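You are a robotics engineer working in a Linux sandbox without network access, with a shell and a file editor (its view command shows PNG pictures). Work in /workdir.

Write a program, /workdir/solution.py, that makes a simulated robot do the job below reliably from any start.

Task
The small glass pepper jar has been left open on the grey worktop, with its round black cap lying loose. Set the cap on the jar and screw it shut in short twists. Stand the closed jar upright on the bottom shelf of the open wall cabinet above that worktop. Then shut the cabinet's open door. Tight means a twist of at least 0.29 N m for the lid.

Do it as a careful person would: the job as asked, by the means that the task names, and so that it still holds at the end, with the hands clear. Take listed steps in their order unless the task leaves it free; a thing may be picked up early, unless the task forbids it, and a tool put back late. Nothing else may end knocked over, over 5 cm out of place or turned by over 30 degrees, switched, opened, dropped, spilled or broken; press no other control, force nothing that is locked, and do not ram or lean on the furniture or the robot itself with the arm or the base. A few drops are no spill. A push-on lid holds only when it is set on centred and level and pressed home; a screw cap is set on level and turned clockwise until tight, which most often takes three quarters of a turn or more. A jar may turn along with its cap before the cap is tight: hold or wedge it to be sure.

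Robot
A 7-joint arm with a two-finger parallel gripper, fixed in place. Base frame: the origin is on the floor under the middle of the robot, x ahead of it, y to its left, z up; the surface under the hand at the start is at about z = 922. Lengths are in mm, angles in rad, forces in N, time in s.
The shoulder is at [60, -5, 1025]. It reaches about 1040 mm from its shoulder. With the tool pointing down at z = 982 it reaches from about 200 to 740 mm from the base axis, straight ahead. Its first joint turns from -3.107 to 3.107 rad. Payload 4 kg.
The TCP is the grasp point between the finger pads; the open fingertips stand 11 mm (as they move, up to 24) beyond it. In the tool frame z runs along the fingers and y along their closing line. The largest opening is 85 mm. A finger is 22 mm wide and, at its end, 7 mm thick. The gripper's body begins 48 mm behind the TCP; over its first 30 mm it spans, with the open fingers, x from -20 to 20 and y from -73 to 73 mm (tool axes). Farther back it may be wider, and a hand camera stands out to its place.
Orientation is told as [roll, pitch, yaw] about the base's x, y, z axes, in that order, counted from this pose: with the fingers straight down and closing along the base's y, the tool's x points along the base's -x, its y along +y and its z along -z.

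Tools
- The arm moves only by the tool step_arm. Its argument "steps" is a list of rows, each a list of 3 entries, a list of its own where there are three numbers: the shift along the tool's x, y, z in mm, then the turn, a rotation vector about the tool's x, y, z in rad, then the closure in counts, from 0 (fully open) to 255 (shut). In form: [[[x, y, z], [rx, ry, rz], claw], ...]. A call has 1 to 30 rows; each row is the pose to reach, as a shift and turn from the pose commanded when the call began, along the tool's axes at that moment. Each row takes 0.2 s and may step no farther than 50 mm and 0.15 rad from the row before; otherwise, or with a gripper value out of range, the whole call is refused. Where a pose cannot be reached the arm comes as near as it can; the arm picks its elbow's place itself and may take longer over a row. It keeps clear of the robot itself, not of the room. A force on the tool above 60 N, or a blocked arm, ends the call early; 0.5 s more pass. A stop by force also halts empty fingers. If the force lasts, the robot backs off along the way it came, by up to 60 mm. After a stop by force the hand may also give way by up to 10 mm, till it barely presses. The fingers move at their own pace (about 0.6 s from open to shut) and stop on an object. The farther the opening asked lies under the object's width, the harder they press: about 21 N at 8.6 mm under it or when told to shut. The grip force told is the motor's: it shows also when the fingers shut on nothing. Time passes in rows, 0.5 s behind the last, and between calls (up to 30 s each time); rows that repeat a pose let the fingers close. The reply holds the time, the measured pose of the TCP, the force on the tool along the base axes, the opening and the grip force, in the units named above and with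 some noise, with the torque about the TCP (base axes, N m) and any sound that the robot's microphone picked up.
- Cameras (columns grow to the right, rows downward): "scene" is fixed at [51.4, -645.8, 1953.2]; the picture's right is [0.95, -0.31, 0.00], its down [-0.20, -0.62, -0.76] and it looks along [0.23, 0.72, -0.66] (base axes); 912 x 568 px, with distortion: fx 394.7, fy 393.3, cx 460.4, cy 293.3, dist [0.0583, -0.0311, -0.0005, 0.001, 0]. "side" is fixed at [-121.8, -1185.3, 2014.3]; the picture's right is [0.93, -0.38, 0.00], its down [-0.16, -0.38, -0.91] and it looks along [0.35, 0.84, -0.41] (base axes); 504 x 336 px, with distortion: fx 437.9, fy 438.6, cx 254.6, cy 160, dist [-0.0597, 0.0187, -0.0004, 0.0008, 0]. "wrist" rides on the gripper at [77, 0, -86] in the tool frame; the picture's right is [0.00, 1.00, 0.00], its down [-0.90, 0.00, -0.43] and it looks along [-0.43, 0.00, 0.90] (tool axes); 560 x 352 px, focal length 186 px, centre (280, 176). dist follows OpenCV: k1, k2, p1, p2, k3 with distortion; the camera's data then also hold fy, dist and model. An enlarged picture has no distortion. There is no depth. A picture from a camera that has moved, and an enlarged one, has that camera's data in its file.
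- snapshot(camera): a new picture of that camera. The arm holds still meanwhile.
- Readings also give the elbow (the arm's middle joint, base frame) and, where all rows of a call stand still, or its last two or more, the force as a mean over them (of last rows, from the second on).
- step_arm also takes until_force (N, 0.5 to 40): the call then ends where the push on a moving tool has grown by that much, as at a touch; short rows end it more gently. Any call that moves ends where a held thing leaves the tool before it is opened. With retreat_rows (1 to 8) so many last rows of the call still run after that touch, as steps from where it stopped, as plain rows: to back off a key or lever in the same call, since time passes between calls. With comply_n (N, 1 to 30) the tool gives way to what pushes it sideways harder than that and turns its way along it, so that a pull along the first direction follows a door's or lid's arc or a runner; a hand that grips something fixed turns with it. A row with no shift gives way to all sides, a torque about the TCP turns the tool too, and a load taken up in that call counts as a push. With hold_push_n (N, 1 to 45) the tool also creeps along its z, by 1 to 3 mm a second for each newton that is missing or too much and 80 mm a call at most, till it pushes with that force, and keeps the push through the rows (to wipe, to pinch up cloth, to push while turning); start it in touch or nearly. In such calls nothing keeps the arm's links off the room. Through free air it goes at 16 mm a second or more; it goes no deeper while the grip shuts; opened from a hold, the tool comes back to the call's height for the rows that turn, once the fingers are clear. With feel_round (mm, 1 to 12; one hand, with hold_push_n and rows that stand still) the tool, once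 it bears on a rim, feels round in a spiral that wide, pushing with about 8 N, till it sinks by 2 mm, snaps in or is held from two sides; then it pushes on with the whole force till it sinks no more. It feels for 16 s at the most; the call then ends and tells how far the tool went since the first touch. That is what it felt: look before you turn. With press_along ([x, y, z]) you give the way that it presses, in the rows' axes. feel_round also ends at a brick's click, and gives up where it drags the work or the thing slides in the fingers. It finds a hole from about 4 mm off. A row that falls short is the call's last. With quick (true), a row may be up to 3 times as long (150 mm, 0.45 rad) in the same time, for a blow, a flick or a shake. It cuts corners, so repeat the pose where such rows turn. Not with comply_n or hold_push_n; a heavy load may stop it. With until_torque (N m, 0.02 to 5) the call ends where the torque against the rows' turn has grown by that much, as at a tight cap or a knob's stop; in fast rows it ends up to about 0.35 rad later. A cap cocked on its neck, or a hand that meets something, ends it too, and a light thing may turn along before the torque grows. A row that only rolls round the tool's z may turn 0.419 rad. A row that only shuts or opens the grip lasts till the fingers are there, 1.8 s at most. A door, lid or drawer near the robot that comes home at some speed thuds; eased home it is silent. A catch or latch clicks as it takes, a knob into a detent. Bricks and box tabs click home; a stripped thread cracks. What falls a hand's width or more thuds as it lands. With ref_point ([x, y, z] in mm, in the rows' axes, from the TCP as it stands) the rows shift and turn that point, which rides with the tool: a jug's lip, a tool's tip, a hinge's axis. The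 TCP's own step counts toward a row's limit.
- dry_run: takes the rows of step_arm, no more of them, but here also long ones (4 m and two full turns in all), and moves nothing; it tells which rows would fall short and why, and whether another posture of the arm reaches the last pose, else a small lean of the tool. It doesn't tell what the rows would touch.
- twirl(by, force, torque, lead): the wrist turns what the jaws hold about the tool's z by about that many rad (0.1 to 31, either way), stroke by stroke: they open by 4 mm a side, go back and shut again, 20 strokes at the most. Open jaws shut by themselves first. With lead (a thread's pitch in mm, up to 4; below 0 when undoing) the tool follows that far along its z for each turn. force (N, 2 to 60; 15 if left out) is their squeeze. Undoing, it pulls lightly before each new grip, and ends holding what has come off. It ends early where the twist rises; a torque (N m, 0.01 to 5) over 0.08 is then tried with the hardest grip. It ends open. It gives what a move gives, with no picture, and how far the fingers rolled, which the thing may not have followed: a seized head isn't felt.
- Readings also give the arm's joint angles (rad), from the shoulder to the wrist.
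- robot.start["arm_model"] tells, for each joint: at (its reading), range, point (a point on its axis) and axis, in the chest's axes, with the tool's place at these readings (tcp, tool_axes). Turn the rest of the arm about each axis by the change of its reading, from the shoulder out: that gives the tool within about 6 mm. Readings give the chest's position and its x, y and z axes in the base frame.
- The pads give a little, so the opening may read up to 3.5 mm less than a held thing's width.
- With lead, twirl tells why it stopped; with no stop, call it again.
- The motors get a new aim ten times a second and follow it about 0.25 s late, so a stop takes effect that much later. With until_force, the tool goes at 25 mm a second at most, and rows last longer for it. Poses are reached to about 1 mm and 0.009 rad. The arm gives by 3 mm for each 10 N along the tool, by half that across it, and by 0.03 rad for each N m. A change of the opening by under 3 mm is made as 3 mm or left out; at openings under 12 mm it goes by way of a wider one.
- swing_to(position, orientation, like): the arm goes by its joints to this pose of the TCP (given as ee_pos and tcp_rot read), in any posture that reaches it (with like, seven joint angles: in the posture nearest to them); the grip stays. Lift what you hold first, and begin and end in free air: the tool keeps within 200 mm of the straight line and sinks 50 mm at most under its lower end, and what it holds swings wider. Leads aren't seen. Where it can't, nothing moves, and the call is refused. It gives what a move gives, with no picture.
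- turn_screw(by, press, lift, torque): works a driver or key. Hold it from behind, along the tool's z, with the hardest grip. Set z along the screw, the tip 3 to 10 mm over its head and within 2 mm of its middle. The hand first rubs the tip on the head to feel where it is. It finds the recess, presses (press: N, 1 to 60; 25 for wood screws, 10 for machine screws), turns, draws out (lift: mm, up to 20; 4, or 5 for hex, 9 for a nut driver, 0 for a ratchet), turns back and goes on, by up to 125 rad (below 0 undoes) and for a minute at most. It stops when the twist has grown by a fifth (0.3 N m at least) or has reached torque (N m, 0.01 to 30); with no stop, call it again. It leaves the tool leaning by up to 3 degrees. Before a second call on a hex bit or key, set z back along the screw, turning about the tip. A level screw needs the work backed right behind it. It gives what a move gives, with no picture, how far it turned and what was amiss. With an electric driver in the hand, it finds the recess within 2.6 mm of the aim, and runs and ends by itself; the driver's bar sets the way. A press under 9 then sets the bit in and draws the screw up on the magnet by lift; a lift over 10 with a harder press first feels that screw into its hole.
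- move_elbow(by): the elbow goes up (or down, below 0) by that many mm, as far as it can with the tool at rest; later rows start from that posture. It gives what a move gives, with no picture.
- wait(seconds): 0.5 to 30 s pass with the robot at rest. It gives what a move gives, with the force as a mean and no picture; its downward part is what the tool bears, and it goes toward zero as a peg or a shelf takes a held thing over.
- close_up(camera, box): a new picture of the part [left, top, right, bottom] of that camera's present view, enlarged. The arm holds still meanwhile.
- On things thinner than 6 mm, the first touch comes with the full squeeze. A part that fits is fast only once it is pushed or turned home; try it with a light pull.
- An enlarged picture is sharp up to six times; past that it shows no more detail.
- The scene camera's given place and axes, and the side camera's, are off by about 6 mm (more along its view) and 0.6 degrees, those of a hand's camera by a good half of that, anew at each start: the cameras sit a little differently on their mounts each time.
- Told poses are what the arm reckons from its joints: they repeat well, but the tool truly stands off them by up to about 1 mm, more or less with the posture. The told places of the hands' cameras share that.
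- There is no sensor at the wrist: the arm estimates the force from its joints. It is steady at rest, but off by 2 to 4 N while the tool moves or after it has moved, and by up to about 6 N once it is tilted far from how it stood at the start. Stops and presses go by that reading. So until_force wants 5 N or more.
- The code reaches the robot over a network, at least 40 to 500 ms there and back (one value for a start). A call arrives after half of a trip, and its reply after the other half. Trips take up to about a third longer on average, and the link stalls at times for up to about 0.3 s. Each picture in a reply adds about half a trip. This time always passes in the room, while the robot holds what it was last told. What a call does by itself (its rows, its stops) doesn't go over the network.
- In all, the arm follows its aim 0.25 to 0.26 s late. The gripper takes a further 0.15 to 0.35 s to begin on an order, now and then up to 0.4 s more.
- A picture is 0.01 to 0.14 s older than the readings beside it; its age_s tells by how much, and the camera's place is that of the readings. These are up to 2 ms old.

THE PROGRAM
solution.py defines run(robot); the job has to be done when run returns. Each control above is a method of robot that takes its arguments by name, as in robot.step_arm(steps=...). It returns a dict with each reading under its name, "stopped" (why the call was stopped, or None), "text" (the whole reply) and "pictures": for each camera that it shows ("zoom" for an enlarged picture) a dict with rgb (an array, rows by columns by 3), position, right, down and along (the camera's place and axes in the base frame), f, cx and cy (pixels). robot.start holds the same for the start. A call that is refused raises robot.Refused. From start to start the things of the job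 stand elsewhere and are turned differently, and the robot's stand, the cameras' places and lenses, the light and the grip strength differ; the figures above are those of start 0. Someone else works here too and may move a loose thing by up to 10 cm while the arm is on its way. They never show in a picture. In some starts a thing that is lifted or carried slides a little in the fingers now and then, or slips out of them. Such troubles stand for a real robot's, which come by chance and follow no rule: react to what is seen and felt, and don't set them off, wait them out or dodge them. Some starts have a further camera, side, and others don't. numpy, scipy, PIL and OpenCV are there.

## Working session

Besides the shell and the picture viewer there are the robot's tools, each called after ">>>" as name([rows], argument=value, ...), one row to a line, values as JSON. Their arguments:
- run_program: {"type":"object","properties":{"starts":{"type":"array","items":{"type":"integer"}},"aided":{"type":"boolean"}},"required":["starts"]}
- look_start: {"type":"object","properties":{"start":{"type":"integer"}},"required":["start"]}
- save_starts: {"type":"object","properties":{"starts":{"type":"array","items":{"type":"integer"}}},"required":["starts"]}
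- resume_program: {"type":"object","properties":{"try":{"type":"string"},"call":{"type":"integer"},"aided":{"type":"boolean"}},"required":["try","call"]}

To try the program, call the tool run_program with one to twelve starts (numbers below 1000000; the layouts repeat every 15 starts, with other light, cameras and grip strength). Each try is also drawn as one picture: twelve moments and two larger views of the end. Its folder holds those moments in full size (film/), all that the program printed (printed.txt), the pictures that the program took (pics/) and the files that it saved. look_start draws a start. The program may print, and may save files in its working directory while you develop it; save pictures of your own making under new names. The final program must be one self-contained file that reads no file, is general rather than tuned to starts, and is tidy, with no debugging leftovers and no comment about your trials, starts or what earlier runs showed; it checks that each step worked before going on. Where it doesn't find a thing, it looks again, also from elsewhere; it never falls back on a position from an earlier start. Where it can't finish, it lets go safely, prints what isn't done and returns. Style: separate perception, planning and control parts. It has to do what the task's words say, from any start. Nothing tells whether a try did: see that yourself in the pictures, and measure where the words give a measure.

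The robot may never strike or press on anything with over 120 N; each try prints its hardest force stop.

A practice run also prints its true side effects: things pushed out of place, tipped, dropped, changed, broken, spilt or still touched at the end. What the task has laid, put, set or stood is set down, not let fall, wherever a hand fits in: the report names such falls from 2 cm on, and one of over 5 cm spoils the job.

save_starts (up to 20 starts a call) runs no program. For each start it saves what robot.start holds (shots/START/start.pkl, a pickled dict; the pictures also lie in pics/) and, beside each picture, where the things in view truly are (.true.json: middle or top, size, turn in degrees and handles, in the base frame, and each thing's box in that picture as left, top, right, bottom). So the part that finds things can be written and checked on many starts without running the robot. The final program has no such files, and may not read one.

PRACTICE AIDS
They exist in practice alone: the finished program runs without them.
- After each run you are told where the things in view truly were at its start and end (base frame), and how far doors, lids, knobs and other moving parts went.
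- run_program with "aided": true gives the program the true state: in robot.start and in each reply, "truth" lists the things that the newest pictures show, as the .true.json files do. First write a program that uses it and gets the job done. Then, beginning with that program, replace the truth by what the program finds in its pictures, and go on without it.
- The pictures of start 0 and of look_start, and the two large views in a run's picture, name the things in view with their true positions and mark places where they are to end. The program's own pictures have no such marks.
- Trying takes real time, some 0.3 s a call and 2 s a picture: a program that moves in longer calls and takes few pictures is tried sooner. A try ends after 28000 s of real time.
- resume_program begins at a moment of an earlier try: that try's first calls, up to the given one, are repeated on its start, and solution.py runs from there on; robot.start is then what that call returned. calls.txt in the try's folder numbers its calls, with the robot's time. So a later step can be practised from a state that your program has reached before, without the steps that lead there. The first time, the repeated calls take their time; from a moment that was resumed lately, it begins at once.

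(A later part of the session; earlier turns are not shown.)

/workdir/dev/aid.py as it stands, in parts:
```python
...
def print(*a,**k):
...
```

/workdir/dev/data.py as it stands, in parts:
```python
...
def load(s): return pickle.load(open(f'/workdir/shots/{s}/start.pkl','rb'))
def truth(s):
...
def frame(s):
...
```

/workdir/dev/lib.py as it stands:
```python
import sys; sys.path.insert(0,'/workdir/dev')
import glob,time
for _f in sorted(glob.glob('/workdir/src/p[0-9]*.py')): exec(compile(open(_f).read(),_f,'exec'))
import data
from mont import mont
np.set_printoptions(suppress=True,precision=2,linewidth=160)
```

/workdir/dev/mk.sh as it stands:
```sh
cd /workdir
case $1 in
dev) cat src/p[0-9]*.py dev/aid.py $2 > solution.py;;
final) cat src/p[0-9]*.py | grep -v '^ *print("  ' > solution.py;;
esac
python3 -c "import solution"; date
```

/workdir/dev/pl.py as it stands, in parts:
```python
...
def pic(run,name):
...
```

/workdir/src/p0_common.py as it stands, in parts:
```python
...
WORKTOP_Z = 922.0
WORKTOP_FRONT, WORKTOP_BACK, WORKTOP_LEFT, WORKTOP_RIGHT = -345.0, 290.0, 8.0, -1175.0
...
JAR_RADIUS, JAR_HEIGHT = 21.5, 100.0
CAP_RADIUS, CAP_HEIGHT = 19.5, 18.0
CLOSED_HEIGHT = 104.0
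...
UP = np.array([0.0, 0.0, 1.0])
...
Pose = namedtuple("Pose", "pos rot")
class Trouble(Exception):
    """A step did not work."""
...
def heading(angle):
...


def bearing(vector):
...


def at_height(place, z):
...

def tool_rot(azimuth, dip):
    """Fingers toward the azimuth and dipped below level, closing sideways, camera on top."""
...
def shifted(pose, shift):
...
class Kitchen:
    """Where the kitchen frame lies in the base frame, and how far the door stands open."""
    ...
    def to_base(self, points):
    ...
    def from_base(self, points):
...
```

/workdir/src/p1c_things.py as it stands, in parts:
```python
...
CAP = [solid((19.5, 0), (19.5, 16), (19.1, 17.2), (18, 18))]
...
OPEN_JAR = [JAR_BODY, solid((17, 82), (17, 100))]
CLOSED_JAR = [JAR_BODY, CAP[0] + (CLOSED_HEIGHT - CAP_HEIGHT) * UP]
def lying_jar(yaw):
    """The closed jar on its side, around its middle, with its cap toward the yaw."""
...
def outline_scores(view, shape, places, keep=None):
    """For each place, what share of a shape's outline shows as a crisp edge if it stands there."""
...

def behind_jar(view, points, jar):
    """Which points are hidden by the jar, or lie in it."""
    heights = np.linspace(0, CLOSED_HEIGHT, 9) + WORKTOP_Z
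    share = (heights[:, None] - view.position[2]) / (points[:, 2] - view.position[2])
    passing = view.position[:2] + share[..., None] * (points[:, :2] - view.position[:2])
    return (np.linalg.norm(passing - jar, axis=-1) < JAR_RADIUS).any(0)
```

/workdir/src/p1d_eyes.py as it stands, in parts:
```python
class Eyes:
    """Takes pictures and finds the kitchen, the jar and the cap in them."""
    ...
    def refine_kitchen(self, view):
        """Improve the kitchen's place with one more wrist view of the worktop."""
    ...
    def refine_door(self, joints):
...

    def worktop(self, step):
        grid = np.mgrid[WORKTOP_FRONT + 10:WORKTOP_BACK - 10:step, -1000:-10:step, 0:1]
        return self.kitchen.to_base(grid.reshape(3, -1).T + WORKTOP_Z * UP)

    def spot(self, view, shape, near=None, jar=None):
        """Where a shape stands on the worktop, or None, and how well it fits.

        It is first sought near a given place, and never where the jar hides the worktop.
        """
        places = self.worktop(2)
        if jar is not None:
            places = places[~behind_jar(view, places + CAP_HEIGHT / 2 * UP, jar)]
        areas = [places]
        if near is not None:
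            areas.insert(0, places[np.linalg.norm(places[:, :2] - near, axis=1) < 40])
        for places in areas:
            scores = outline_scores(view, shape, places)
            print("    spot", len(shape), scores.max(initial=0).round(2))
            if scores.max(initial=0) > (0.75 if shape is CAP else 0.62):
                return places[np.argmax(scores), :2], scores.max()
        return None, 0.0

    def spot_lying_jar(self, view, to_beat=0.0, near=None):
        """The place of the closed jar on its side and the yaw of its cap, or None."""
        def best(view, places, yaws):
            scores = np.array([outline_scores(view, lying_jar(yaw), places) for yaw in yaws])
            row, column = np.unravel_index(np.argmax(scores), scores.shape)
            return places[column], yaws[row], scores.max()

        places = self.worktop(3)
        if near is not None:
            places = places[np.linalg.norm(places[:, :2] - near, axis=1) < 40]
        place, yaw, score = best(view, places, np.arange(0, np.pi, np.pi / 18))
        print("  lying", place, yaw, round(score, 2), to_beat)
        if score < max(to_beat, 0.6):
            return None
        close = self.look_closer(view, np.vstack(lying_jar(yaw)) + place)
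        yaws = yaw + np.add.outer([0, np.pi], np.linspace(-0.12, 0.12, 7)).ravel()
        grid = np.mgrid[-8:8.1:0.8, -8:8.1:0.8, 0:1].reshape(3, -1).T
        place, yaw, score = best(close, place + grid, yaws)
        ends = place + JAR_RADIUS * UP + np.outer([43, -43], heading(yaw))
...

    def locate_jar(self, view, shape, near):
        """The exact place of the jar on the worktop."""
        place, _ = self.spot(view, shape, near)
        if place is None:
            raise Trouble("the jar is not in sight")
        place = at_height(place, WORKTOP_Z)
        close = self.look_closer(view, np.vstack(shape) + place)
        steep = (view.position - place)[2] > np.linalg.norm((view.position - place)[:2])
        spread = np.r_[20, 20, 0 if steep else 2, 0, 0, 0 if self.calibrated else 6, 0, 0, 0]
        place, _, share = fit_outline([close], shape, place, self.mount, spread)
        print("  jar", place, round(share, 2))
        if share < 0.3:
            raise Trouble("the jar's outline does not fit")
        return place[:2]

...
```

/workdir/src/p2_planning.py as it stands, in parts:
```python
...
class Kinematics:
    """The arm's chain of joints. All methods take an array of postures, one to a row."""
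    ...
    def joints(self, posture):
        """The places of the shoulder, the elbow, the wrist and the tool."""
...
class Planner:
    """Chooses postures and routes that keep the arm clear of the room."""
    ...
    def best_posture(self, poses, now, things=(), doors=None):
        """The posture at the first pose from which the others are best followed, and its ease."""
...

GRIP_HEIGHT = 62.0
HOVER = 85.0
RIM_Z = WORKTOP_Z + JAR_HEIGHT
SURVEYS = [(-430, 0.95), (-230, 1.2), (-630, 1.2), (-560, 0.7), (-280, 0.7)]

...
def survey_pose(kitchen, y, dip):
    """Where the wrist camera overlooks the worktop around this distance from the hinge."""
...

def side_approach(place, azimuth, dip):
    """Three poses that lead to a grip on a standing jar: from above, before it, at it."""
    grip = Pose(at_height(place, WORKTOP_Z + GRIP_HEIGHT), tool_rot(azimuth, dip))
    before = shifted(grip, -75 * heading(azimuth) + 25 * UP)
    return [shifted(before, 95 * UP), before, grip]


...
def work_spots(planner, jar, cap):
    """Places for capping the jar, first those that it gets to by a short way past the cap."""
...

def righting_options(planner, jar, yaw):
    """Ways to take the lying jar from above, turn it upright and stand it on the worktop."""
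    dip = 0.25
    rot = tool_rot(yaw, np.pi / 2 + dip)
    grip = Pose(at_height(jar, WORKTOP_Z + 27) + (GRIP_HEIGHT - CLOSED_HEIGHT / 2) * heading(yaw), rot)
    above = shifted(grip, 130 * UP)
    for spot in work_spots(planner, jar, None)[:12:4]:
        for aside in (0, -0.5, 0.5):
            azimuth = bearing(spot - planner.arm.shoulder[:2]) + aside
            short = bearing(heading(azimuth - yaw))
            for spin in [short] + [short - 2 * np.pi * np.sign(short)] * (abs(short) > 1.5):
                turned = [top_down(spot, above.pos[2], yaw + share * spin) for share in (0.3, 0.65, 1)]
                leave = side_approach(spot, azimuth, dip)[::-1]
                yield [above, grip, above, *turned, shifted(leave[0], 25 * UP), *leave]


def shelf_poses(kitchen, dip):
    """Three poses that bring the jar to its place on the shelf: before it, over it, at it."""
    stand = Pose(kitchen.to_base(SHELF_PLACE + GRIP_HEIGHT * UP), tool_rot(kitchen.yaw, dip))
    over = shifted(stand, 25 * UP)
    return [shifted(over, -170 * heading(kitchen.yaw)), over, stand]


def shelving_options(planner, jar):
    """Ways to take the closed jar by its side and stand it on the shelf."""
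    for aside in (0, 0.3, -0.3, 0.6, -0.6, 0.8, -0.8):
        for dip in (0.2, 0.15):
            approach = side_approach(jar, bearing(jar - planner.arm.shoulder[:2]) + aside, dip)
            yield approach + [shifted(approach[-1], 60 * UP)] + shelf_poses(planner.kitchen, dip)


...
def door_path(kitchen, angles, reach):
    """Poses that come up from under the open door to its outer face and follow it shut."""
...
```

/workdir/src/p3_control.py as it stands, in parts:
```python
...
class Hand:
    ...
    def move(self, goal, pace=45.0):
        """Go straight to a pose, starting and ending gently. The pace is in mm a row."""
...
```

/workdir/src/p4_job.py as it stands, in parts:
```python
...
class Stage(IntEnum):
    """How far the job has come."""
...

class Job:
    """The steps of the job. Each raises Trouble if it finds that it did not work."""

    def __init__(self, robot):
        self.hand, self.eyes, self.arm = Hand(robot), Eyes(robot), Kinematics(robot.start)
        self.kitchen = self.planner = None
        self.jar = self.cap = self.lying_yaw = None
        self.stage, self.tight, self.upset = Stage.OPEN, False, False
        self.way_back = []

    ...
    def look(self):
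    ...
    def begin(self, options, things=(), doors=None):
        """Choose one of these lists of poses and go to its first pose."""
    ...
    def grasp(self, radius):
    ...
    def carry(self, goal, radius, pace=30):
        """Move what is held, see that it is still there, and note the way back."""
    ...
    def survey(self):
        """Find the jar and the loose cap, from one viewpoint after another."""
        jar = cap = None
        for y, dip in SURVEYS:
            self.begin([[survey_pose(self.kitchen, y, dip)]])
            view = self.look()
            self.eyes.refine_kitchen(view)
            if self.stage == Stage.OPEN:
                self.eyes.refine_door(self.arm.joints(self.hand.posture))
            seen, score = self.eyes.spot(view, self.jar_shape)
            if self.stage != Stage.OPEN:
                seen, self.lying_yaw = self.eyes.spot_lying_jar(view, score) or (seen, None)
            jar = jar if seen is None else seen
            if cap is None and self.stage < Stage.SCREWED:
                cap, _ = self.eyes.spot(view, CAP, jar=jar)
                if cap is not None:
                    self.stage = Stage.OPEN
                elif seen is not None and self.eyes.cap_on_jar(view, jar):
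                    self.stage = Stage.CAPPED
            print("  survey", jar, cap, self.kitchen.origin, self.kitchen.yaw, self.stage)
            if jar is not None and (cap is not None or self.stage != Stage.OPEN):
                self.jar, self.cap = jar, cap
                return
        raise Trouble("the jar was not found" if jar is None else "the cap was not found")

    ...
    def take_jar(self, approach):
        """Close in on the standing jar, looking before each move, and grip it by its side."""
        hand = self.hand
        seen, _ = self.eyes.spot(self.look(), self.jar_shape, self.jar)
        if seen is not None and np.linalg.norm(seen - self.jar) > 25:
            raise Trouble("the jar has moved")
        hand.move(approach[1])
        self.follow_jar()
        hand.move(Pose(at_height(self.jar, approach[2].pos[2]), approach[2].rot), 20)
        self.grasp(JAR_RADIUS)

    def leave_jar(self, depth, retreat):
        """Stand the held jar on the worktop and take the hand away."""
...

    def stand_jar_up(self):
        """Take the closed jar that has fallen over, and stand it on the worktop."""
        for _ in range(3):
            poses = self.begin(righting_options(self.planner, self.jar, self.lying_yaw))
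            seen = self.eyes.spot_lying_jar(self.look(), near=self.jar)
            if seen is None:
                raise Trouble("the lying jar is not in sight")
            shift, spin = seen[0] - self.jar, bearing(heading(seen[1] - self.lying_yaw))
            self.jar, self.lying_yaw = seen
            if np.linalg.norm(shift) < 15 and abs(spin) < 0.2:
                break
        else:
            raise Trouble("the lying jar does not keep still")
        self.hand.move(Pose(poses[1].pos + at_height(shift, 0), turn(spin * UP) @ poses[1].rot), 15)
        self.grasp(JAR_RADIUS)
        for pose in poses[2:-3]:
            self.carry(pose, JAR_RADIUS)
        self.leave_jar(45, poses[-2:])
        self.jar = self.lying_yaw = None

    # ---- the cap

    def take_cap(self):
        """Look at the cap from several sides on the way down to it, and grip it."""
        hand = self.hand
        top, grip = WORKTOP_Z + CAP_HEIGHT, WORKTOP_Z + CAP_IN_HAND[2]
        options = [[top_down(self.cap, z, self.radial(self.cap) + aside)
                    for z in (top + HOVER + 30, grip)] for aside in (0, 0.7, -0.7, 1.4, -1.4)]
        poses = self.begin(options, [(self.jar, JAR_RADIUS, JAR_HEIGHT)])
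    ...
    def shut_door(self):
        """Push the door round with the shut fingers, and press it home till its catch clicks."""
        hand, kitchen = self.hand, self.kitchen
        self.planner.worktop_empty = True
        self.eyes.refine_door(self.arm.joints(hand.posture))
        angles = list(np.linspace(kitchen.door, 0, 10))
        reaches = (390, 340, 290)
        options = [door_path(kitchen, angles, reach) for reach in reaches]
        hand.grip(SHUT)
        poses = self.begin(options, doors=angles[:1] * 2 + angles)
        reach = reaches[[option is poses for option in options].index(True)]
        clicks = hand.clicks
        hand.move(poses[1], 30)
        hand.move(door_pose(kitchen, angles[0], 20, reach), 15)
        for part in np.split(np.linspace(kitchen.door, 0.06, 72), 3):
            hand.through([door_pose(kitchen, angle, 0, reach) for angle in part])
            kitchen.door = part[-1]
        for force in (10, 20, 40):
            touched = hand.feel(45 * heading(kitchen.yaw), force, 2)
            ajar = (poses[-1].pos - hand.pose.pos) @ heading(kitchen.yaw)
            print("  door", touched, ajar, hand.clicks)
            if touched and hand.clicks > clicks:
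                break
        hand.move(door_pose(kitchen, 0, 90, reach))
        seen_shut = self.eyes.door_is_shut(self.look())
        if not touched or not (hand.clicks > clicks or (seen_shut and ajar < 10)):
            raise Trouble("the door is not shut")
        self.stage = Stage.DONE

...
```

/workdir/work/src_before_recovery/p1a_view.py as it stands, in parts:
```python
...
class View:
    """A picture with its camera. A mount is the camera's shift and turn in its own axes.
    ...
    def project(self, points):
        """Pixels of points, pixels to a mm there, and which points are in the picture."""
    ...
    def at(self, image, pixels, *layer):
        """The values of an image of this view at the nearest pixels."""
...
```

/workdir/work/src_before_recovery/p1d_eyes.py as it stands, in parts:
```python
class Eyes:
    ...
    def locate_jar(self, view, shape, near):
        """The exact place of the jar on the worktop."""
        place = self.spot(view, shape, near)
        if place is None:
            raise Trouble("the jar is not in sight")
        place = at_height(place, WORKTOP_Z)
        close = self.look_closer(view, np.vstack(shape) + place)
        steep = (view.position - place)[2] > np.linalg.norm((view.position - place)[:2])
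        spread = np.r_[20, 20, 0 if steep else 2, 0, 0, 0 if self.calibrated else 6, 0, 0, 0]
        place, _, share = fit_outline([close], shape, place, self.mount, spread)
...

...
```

```bash
cd /workdir && python3 - <<'E'
def sub(f,a,b):
    s=open(f).read(); assert s.count(a)==1,(f,a,s.count(a)); open(f,'w').write(s.replace(a,b))
f='src/p1d_eyes.py'
s=open(f).read()
a=s.index('    def worktop('); b=s.index('    def locate_jar')
s=s[:a]+'''    def worktop(self, step):
        """A grid of places on the worktop, but for its far corner, where other things stand."""
        grid = np.mgrid[WORKTOP_FRONT + 10:WORKTOP_BACK - 10:step, -1000:-10:step, 0:1]
        grid = grid.reshape(3, -1).T + WORKTOP_Z * UP
        return self.kitchen.to_base(grid[(grid[:, 0] < 70) | (grid[:, 1] > -740)])

    def spot(self, view, shape, near=None, jar=None):
        """Where a shape stands on the worktop, or None.

        It is first sought near a given place, and never where the jar hides the worktop.
        """
        places = self.worktop(2)
        if jar is not None:
            places = places[~behind_jar(view, places + CAP_HEIGHT / 2 * UP, jar)]
        areas = [places]
        if near is not None:
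            areas.insert(0, places[np.linalg.norm(places[:, :2] - near, axis=1) < 40])
        for places in areas:
            scores = outline_scores(view, shape, places)
            print("    spot", len(shape), scores.max(initial=0).round(2))
            if scores.max(initial=0) > (0.75 if shape is CAP else 0.62):
                return places[np.argmax(scores), :2]
        return None

    def spot_closed_jar(self, views):
        """The closed jar's place, or None, and the yaw of its cap if it lies on its side."""
        places = self.worktop(2)
        standing = np.mean([outline_scores(view, CLOSED_JAR, places) for view in views], axis=0)
        place, yaw, lying = best_lying_jar(views, self.worktop(3), np.arange(36) * np.pi / 18)
        print("  closed", places[np.argmax(standing)], standing.max().round(2), place, yaw, round(lying, 2))
        if max(standing.max(), lying) < 0.62:
            return None, None
        return (place[:2], yaw) if lying > standing.max() else (places[np.argmax(standing), :2], None)

    def locate_lying_jar(self, view, near):
        """The exact place of the closed jar on its side, and the yaw of its cap."""
        places = self.worktop(2)
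        places = places[np.linalg.norm(places[:, :2] - near, axis=1) < 90]
        place, yaw, score = best_lying_jar([view], places, np.arange(72) * np.pi / 36)
        print("  lying", place, np.degrees(yaw), round(score, 2))
        if score < 0.6:
            raise Trouble("the lying jar is not in sight")
        return place[:2], yaw

'''+s[b:]
s=s.replace('place, _ = self.spot(','place = self.spot(')
open(f,'w').write(s)
sub('src/p1c_things.py','''def behind_jar(''','''def best_lying_jar(views, places, yaws):
    """The middle, yaw and score of the lying jar that fits best, with its cap at one of the places."""
    for view in views:
        grey = view.rgb.mean(2)
        pixels, _, seen = view.project(places + JAR_RADIUS * UP)
        level = np.percentile(view.at(grey, pixels[seen]), 75) if seen.any() else 0
        places = places[seen & (view.at(ndimage.minimum_filter(grey, 3), pixels) < 0.5 * level)]
    best = None, None, 0.0
    for yaw in yaws if len(places) else ():
        middles = places - (CLOSED_HEIGHT - CAP_HEIGHT) / 2 * heading(yaw)
        scores = np.mean([outline_scores(view, lying_jar(yaw), middles) for view in views], axis=0)
        if scores.max() > best[2]:
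            best = middles[np.argmax(scores)], yaw, scores.max()
    return best


def behind_jar(''')
f='src/p4_job.py'
sub(f,'''            self.begin([[survey_pose(self.kitchen, y, dip)]])
            view = self.look()
            self.eyes.refine_kitchen(view)
            if self.stage == Stage.OPEN:
                self.eyes.refine_door(self.arm.joints(self.hand.posture))
            seen, score = self.eyes.spot(view, self.jar_shape)
            if self.stage != Stage.OPEN:
                seen, self.lying_yaw = self.eyes.spot_lying_jar(view, score) or (seen, None)
            jar = jar if seen is None else seen
            if cap is None and self.stage < Stage.SCREWED:
                cap, _ = self.eyes.spot(view, CAP, jar=jar)
''','''            poses = self.begin([[survey_pose(self.kitchen, y + aside, dip) for aside in (0, step)]
                                for step in (130, -130)])
            view = self.look()
            self.eyes.refine_kitchen(view)
            if self.stage == Stage.OPEN:
                self.eyes.refine_door(self.arm.joints(self.hand.posture))
                seen = self.eyes.spot(view, OPEN_JAR)
            else:
                self.hand.move(poses[1])
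                seen, self.lying_yaw = self.eyes.spot_closed_jar([view, self.look()])
            jar = jar if seen is None else seen
            if cap is None and self.stage < Stage.SCREWED and self.lying_yaw is None:
                cap = self.eyes.spot(view, CAP, jar=jar)
''')
sub(f,'seen, _ = self.eyes.spot(self.look()','seen = self.eyes.spot(self.look()')
sub(f,'''            seen = self.eyes.spot_lying_jar(self.look(), near=self.jar)
            if seen is None:
                raise Trouble("the lying jar is not in sight")
''','''            seen = self.eyes.locate_lying_jar(self.look(), self.jar)
''')
E
cat > dev/w3.py <<'E'
from pl import *
class R: start={'pictures':{}}
e=Eyes(R()); e.kitchen=Kitchen(672,292,0)
V={n:View(pic('030_start107',n+'_wrist'),85) for n in ('231','234','239')}
t=time.time(); print(e.spot_closed_jar([V['231'],V['234']]),time.time()-t)
for v in V.values():
    for flip in (0,np.pi): print(best_lying_jar([v],e.worktop(2),2.13+flip+np.linspace(-.15,.15,7)))
for run,ns in (('030_start109',('235','242')),('030_start111',('176','182'))):
    e.kitchen=Kitchen(*data.frame(int(run[-3:])%15))
    t=time.time(); print(e.spot_closed_jar([View(pic(run,n+'_wrist'),85) for n in ns]),time.time()-t)
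E
python3 dev/w3.py
```

```text
  closed [ 461. -170.  922.] 0.49 [ 475.5  -208.24  922.  ] 2.0943951023931953 0.78
(array([ 475.5 , -208.24]), np.float64(2.0943951023931953)) 3.157090425491333
(array([ 475.61, -209.26,  922.  ]), np.float64(2.1799999999999997), np.float64(0.8392787582512417))
(array([ 478.39, -216.74,  922.  ]), np.float64(5.321592653589793), np.float64(0.596223460530423))
(array([ 473.61, -205.26,  922.  ]), np.float64(2.1799999999999997), np.float64(0.8818270519064757))
(array([ 458.04, -176.46,  922.  ]), np.float64(5.221592653589793), np.float64(0.5356380634818334))
(array([ 475.34, -209.99,  922.  ]), np.float64(2.23), np.float64(0.7583506456190849))
(array([ 881.89, -318.55,  922.  ]), np.float64(5.121592653589793), np.float64(0.5609033073477505))
  closed [ 543.39 -297.35  922.  ] 0.84 [ 578.17 -300.18  922.  ] 0.0 0.64
(array([ 543.39, -297.35]), None) 3.0310006141662598
  closed [ 546. -272.  922.] 0.82 [ 579. -273.  922.] 3.141592653589793 0.39
(array([ 546., -272.]), None) 3.923280715942383
```

```bash
cd /workdir && cat > dev/w4.py <<'E'
from pl import *
rng=np.random.default_rng(int(sys.argv[1]))
for s in range(int(sys.argv[1]),15,2):
    S=data.load(s); arm=Kinematics(S); K=Kitchen(*data.frame(s)); P=Planner(arm,K); now=np.array(S['joint angles']); out=[]
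    for y,dip in SURVEYS:
        e=[P.best_posture([survey_pose(K,y+a,dip) for a in (0,st)],now)[1] for st in (130,-130)]; out.append('%.1f/%.1f'%tuple(e))
    out.append('| shelf '+' '.join('%.1f'%P.best_posture(shelf_poses(K,d)[:1],now)[1] for d in (0.2,0.0)))
    out.append('| door')
    for a0 in (0.06,0.5,1.0):
        ang=list(np.linspace(a0,0,10)); K.door=a0
        out.append('%.1f'%max(P.best_posture(door_path(K,ang,r),now,(),ang[:1]*2+ang)[1] for r in (390,340,290)))
    K.door=np.pi/2
    out.append('| right')
    jar=np.array(data.truth(s)['spice jar']['centre'][:2]); spot=work_spots(P,jar,None)[0]
    for k in range(6):
        yaw=k*np.pi/3+rng.uniform(0,1); p=spot+rng.uniform(-80,80,2); t=time.time(); n=0; best=-1
        for poses in righting_options(P,p,yaw):
            n+=1; best=max(best,P.best_posture(poses,now)[1])
            if best>0.8 or n>8: break
        out.append('%.1f(%d)'%(best,n))
    print(s,*out,flush=True)
E
(python3 dev/w4.py 0 > work/a.txt &  python3 dev/w4.py 1 > work/b.txt; wait); cat work/a.txt work/b.txt | sort -n
```

```text
0 1.0/1.0 0.5/1.0 1.0/0.4 1.0/1.0 1.0/1.0 | shelf 1.0 1.0 | door 1.0 0.8 1.0 | right 0.3(9) 0.4(9) 0.5(9) 0.6(9) 0.3(9) -1.0(9)
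1 1.0/1.0 0.5/1.0 1.0/-1.0 1.0/1.0 1.0/1.0 | shelf 1.0 1.0 | door 1.0 1.0 1.0 | right -1.0(9) 0.7(9) 0.7(9) 0.8(9) -1.0(9) 0.2(9)
2 1.0/1.0 0.5/1.0 1.0/1.0 1.0/1.0 1.0/1.0 | shelf 1.0 1.0 | door 1.0 0.9 0.8 | right 0.1(9) 0.6(9) 0.2(9) 0.6(9) 0.4(9) -1.0(9)
3 1.0/1.0 0.5/1.0 1.0/-1.0 1.0/1.0 1.0/1.0 | shelf 1.0 1.0 | door 1.0 1.0 1.0 | right 0.2(9) 0.2(9) 0.7(9) 0.2(9) 0.4(9) 0.3(9)
4 1.0/1.0 0.5/1.0 1.0/1.0 1.0/1.0 1.0/1.0 | shelf 1.0 1.0 | door 1.0 1.0 1.0 | right 0.6(9) 0.6(9) 0.6(9) 0.2(9) 0.7(9) -1.0(9)
5 1.0/1.0 0.5/1.0 1.0/0.4 1.0/1.0 1.0/1.0 | shelf 1.0 1.0 | door 1.0 0.8 1.0 | right -1.0(9) 0.7(9) 0.3(9) 0.6(9) 0.8(9) 0.4(9)
6 1.0/1.0 0.5/1.0 1.0/-1.0 1.0/1.0 1.0/1.0 | shelf 1.0 1.0 | door 1.0 0.7 1.0 | right 0.4(9) 0.6(9) 0.6(9) 0.4(9) 0.6(9) 0.1(9)
7 1.0/1.0 0.5/1.0 1.0/0.4 1.0/1.0 1.0/1.0 | shelf 1.0 1.0 | door 1.0 0.8 1.0 | right 0.3(9) 0.7(9) 0.2(9) 0.8(9) 0.7(9) 0.3(9)
8 1.0/1.0 0.5/1.0 1.0/1.0 1.0/1.0 1.0/1.0 | shelf 1.0 1.0 | door 1.0 1.0 1.0 | right -1.0(9) 0.5(9) 0.4(9) 0.4(9) 0.5(9) 0.3(9)
9 1.0/1.0 0.5/1.0 1.0/0.4 1.0/1.0 1.0/1.0 | shelf 1.0 1.0 | door 1.0 0.8 1.0 | right 0.5(9) 0.5(9) 0.7(9) 0.8(9) 0.3(9) 0.2(9)
10 1.0/1.0 0.5/1.0 1.0/0.4 1.0/1.0 1.0/1.0 | shelf 1.0 1.0 | door 1.0 0.8 1.0 | right -1.0(9) 0.7(9) 0.7(9) 0.8(9) -1.0(9) 0.1(9)
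11 1.0/1.0 0.5/1.0 1.0/0.4 1.0/1.0 1.0/1.0 | shelf 1.0 1.0 | door 1.0 0.8 1.0 | right 0.4(9) 0.3(9) 0.6(9) 0.7(9) 0.6(9) -1.0(9)
12 1.0/1.0 0.5/1.0 1.0/1.0 1.0/1.0 1.0/1.0 | shelf 1.0 1.0 | door 1.0 1.0 1.0 | right 0.3(9) 0.6(9) 0.2(9) 0.7(9) 0.2(9) -0.9(9)
13 1.0/1.0 0.5/1.0 1.0/0.4 1.0/1.0 1.0/1.0 | shelf 1.0 1.0 | door 1.0 0.8 1.0 | right 0.6(9) 0.3(9) 0.5(9) 0.8(9) 0.1(9) -1.0(9)
14 1.0/1.0 0.5/1.0 1.0/0.4 1.0/1.0 1.0/1.0 | shelf 1.0 1.0 | door 1.0 0.8 1.0 | right 0.7(9) 0.7(9) 0.7(9) 0.8(9) 0.3(9) -1.0(9)
```

```bash
cd /workdir && python3 - <<'E'
def sub(f,a,b):
    s=open(f).read(); assert s.count(a)==1,(f,a,s.count(a)); open(f,'w').write(s.replace(a,b))
f='src/p2_planning.py'
s=open(f).read()
a=s.index('def righting_options'); b=s.index('def shelf_poses')
s=s[:a]+'''def lying_grip(jar, yaw):
    """A grip from above on the lying jar, which stands upright once the fingers dip a little."""
    place = at_height(jar, WORKTOP_Z + 27) + (GRIP_HEIGHT - CLOSED_HEIGHT / 2) * heading(yaw)
    return Pose(place, tool_rot(yaw, np.pi / 2 + RIGHTING_DIP))


def standing_options(planner, spots):
    """Ways to bring the jar, held by lying_grip, down upright on a spot and to leave it there."""
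    for spot in spots[:12:4]:
        for aside in (0, -0.4, 0.4):
            azimuth = bearing(spot - planner.arm.shoulder[:2]) + aside
            stand, *retreat = side_approach(spot, azimuth, RIGHTING_DIP)[::-1]
            yield [shifted(stand, 150 * UP), shifted(stand, 25 * UP), stand, *retreat]


'''+s[b:]
s=s.replace('HOVER = 85.0\n','HOVER = 85.0\nRIGHTING_DIP = 0.25\n')
open(f,'w').write(s)
f='src/p4_job.py'
s=open(f).read()
a=s.index('    def stand_jar_up'); b=s.index('    # ---- the cap')
s=s[:a]+'''    def stand_jar_up(self):
        """Take the closed jar that has fallen over, and stand it on the worktop."""
        grip = lying_grip(self.jar, self.lying_yaw)
        self.begin([[shifted(grip, 120 * UP), grip, shifted(grip, 170 * UP)]])
        jar, yaw = self.eyes.locate_lying_jar(self.look(), self.jar)
        if np.linalg.norm(jar - self.jar) > 25 or np.cos(yaw - self.lying_yaw) < 0.9:
            raise Trouble("the jar has moved")
        grip = lying_grip(jar, yaw)
        self.hand.move(shifted(grip, 50 * UP))
        self.hand.move(grip, 15)
        self.grasp(JAR_RADIUS)
        self.carry(shifted(grip, 170 * UP), JAR_RADIUS)
        poses = self.begin(standing_options(self.planner, work_spots(self.planner, jar, None)))
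        self.way_back = []
        self.carry(poses[1], JAR_RADIUS)
        self.leave_jar(45, poses[3:])
        self.jar = self.lying_yaw = None

'''+s[b:]
open(f,'w').write(s)
E
cat > dev/w4.py <<'E'
from pl import *
rng=np.random.default_rng(int(sys.argv[1]))
for s in range(int(sys.argv[1]),15,4):
    S=data.load(s); arm=Kinematics(S); K=Kitchen(*data.frame(s)); P=Planner(arm,K); now=np.array(S['joint angles']); out=[]
    jar=np.array(data.truth(s)['spice jar']['centre'][:2]); spot=work_spots(P,jar,None)[0]
    for k in range(6):
        yaw=k*np.pi/3+rng.uniform(0,1); p=spot+rng.uniform(-100,100,2); n=0; best=-1
        g=lying_grip(p,yaw); e=P.best_posture([shifted(g,120*UP),g,shifted(g,170*UP)],now)[1]
        for poses in standing_options(P,work_spots(P,p,None)):
            n+=1; best=max(best,P.best_posture(poses,now)[1])
            if best>0.8 or n>8: break
        out.append('%.1f,%.1f(%d)'%(e,best,n))
    print(s,*out,flush=True)
E
(python3 dev/w4.py 0 > work/a.txt &  python3 dev/w4.py 1 > work/b.txt; wait); cat work/a.txt work/b.txt | sort -n; bash dev/mk.sh dev
```

```text
0 0.7,-0.0(9) -1.0,0.1(9) 1.0,0.2(9) 1.0,0.4(9) 1.0,-0.2(9) -1.0,0.1(9)
1 -1.0,0.3(9) 1.0,0.4(9) 1.0,0.2(9) 1.0,0.4(9) -1.0,0.4(9) -0.2,0.3(9)
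4 -1.0,0.3(9) 1.0,0.3(9) 1.0,-0.1(9) 1.0,0.2(9) -1.0,0.1(9) -1.0,0.3(9)
5 0.2,-0.0(9) 1.0,0.1(9) 1.0,0.4(9) 1.0,-0.1(9) 1.0,-0.1(9) -1.0,0.2(9)
8 -1.0,0.1(9) 1.0,0.1(9) 1.0,-0.0(9) 1.0,-0.2(9) 1.0,0.1(9) -1.0,0.2(9)
9 -1.0,0.4(9) 0.5,0.2(9) 1.0,-0.1(9) 1.0,0.1(9) 0.9,0.3(9) 0.3,-0.2(9)
12 1.0,-0.1(9) 1.0,0.4(9) 1.0,0.3(9) 1.0,-0.0(9) -1.0,0.3(9) -0.0,-0.1(9)
13 0.7,-0.2(9) 1.0,0.4(9) 1.0,-0.2(9) 0.2,0.4(9) 0.9,0.4(9) 0.1,-0.0(9)
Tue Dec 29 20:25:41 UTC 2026
```

```bash
cd /workdir && cat > dev/w5.py <<'E'
from pl import *
for s in (0,5,8):
    S=data.load(s); arm=Kinematics(S); K=Kitchen(*data.frame(s)); P=Planner(arm,K); now=np.array(S['joint angles'])
    jar=np.array(data.truth(s)['spice jar']['centre'][:2]); 
    for spot in work_spots(P,jar,None)[[0,40,120]]:
        print(s,spot,np.linalg.norm(spot-arm.shoulder[:2]).round(),K.from_base(at_height(spot,0)))
        for up in (150,100):
            out=[]
            for aside in (0,-.4,.4,-.8,.8):
                az=bearing(spot-arm.shoulder[:2])+aside; st,*r=side_approach(spot,az,0.25)[::-1]
                out.append('%.1f/%.1f'%(P.best_posture([shifted(st,up*UP),shifted(st,25*UP),st,*r],now)[1],P.best_posture([*r[::-1],st],now)[1]))
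            print('  ',up,*out)
E
python3 dev/w5.py
```

```text
0 [575. -59.] 519.0 [-150. -305.    0.]
   150 -1.1/-1.0 -0.0/-0.0 -0.0/-0.0 1.0/1.0 1.0/1.0
   100 -1.1/-1.0 -0.0/-0.0 -0.0/-0.0 1.0/1.0 1.0/1.0
0 [ 545. -119.] 500.0 [-180. -365.    0.]
   150 -1.4/-1.0 -0.2/-0.2 -0.2/-0.2 1.0/1.0 1.0/1.0
   100 -1.4/-1.0 -0.2/-0.2 -0.2/-0.2 1.0/1.0 1.0/1.0
0 [530.  31.] 471.0 [-195. -215.    0.]
   150 -1.3/-1.0 -0.4/-0.4 -0.4/-0.4 0.9/0.9 1.0/1.0
   100 -1.0/-1.0 -0.4/-0.4 -0.4/-0.4 0.9/0.9 1.0/1.0
5 [ 575. -194.] 550.0 [-150. -440.    0.]
   150 -0.7/-1.0 0.3/0.3 0.3/0.3 1.0/1.0 1.0/1.0
   100 -0.7/-1.0 0.3/0.3 0.3/0.3 1.0/1.0 1.0/1.0
5 [ 530. -269.] 541.0 [-195. -515.    0.]
   150 -0.8/-1.0 0.2/0.2 0.2/0.2 1.0/1.0 1.0/1.0
   100 -0.8/-1.0 0.2/0.2 0.2/0.2 1.0/1.0 1.0/1.0
5 [ 485. -344.] 547.0 [-240. -590.    0.]
   150 -0.7/-1.0 0.3/0.3 0.3/0.3 1.0/1.0 1.0/1.0
   100 -0.7/-1.0 0.3/0.3 0.3/0.3 1.0/1.0 1.0/1.0
8 [575. -49.] 518.0 [-150. -395.    0.]
   150 -1.1/-1.0 -0.0/-0.0 -0.0/-0.0 1.0/1.0 1.0/1.0
   100 -1.1/-1.0 -0.0/-0.0 -0.0/-0.0 1.0/1.0 1.0/1.0
8 [575.  56.] 518.0 [-150. -290.    0.]
   150 -1.1/-1.0 -0.0/-0.0 -0.0/-0.0 1.0/1.0 1.0/1.0
   100 -1.1/-1.0 -0.0/-0.0 -0.0/-0.0 1.0/1.0 1.0/1.0
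8 [575. 146.] 536.0 [-150. -200.    0.]
   150 -0.9/-1.0 0.1/0.1 0.1/0.1 1.0/1.0 1.0/1.0
   100 -0.9/-1.0 0.1/0.1 0.1/0.1 1.0/1.0 1.0/1.0
```

```bash
cd /workdir && python3 - <<'E'
def sub(f,a,b):
    s=open(f).read(); assert s.count(a)==1,(f,a,s.count(a)); open(f,'w').write(s.replace(a,b))
f='src/p2_planning.py'
s=open(f).read()
a=s.index('def lying_grip'); b=s.index('def shelf_poses')
s=s[:a]+'''def lying_approach(jar, yaw, dip):
    """Poses above, at and again above the lying jar. Held so, it is upright at that dip."""
    place = at_height(jar, WORKTOP_Z + 27) + (HIGH_GRIP - CLOSED_HEIGHT / 2) * heading(yaw)
    return [Pose(place + rise * UP, tool_rot(yaw, np.pi / 2 + dip)) for rise in (120, 0, 160)]


def standing_options(planner, spots, dip):
    """Ways to bring the jar that was taken lying down on a spot, and to leave it there."""
    for spot in spots[:12:4]:
        for aside in (0.8, -0.8, 0.5, -0.5):
            azimuth = bearing(spot - planner.arm.shoulder[:2]) + aside
            stand, *retreat = side_approach(spot, azimuth, dip, HIGH_GRIP)[::-1]
            yield [shifted(stand, 140 * UP), shifted(stand, 25 * UP), stand, *retreat]


'''+s[b:]
s=s.replace('RIGHTING_DIP = 0.25\n','').replace('GRIP_HEIGHT = 62.0\n','GRIP_HEIGHT, HIGH_GRIP = 62.0, 70.0\n')
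s=s.replace('def side_approach(place, azimuth, dip):','def side_approach(place, azimuth, dip, height=GRIP_HEIGHT):').replace('grip = Pose(at_height(place, WORKTOP_Z + GRIP_HEIGHT), tool_rot(azimuth, dip))','grip = Pose(at_height(place, WORKTOP_Z + height), tool_rot(azimuth, dip))')
s=s.replace('for aside in (0, 0.3, -0.3, 0.6, -0.6, 0.8, -0.8):','for aside in (0, 0.3, -0.3, 0.6, -0.6, 0.8, -0.8, 1.0, -1.0):')
open(f,'w').write(s)
f='src/p4_job.py'
s=open(f).read()
a=s.index('    def stand_jar_up'); b=s.index('    # ---- the cap')
s=s[:a]+'''    def stand_jar_up(self):
        """Take the closed jar that has fallen over, and stand it on the worktop."""
        dips = (0.25, 0.12, 0.0)
        options = [lying_approach(self.jar, self.lying_yaw, dip) for dip in dips]
        dip = dips[index_of(self.begin(options), options)]
        jar, yaw = self.eyes.locate_lying_jar(self.look(), self.jar)
        if np.linalg.norm(jar - self.jar) > 25 or np.cos(yaw - self.lying_yaw) < 0.9:
            raise Trouble("the jar has moved")
        _, grip, lifted = lying_approach(jar, yaw, dip)
        self.hand.move(shifted(grip, 50 * UP))
        self.hand.move(grip, 15)
        self.grasp(JAR_RADIUS)
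        self.carry(lifted, JAR_RADIUS)
        poses = self.begin(standing_options(self.planner, work_spots(self.planner, jar, None), dip))
        self.way_back = []
        self.carry(poses[1], JAR_RADIUS)
        self.leave_jar(45, poses[3:])
        self.jar = self.lying_yaw = None

'''+s[b:]
s=s.replace("reach = reaches[[option is poses for option in options].index(True)]","reach = reaches[index_of(poses, options)]")
s=s.replace('''class Job:
''','''def index_of(chosen, options):
    return [option is chosen for option in options].index(True)


class Job:
''')
open(f,'w').write(s)
E
cat > dev/w4.py <<'E'
from pl import *
rng=np.random.default_rng(int(sys.argv[1]))
for s in range(int(sys.argv[1]),15,4):
    S=data.load(s); arm=Kinematics(S); K=Kitchen(*data.frame(s)); P=Planner(arm,K); now=np.array(S['joint angles']); out=[]
    jar=np.array(data.truth(s)['spice jar']['centre'][:2]); spot=work_spots(P,jar,None)[0]
    for k in range(6):
        yaw=k*np.pi/3+rng.uniform(0,1); p=spot+rng.uniform(-100,100,2); n=0; best=-1
        for dip in (.25,.12,0):
            e=P.best_posture(lying_approach(p,yaw,dip),now)[1]
            if e>0.5: break
        for poses in standing_options(P,work_spots(P,p,None),dip):
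            n+=1; best=max(best,P.best_posture(poses,now)[1])
            if best>0.8 or n>8: break
        out.append('[%d %.2f] %.1f,%.1f(%d)'%(np.linalg.norm(p-arm.shoulder[:2]),dip,e,best,n))
    print(s,*out,flush=True)
E
(python3 dev/w4.py 0 > work/a.txt &  python3 dev/w4.py 1 > work/b.txt; wait); cat work/a.txt work/b.txt | sort -n; bash dev/mk.sh dev
```

```text
0 [492 0.25] 0.7,1.0(1) [578 0.00] 0.8,0.4(9) [563 0.25] 1.0,1.0(1) [599 0.25] 1.0,1.0(1) [422 0.25] 1.0,1.0(1) [590 0.00] 0.5,0.6(9)
1 [665 0.00] -1.0,0.6(9) [529 0.25] 1.0,1.0(1) [530 0.25] 1.0,1.0(1) [590 0.25] 1.0,1.0(1) [621 0.00] -1.0,0.6(9) [504 0.12] 0.7,1.0(1)
4 [590 0.00] 0.6,0.6(9) [542 0.25] 1.0,1.0(1) [454 0.25] 1.0,1.0(1) [544 0.25] 1.0,1.0(1) [569 0.00] 0.8,0.6(9) [563 0.00] 0.9,0.6(9)
5 [489 0.12] 1.0,1.0(1) [521 0.25] 1.0,1.0(1) [589 0.25] 1.0,1.0(1) [458 0.25] 1.0,1.0(1) [469 0.25] 1.0,1.0(1) [548 0.00] 1.0,0.6(9)
8 [594 0.00] 0.3,0.5(9) [536 0.25] 1.0,1.0(1) [487 0.25] 1.0,1.0(1) [461 0.25] 1.0,1.0(1) [581 0.25] 1.0,1.0(1) [606 0.00] -0.9,0.6(9)
9 [548 0.00] 1.0,0.6(9) [551 0.25] 0.6,1.0(1) [476 0.25] 1.0,1.0(1) [529 0.25] 1.0,1.0(1) [592 0.25] 1.0,1.0(1) [464 0.12] 1.0,1.0(1)
12 [495 0.25] 1.0,1.0(1) [569 0.25] 1.0,1.0(1) [559 0.25] 1.0,1.0(1) [480 0.25] 1.0,1.0(1) [615 0.00] -1.0,0.6(9) [495 0.12] 0.9,1.0(1)
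13 [447 0.25] 0.8,1.0(1) [623 0.25] 1.0,1.0(1) [454 0.25] 1.0,1.0(1) [634 0.25] 0.6,1.0(1) [553 0.25] 1.0,1.0(1) [496 0.12] 0.9,1.0(1)
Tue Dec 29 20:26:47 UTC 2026
```

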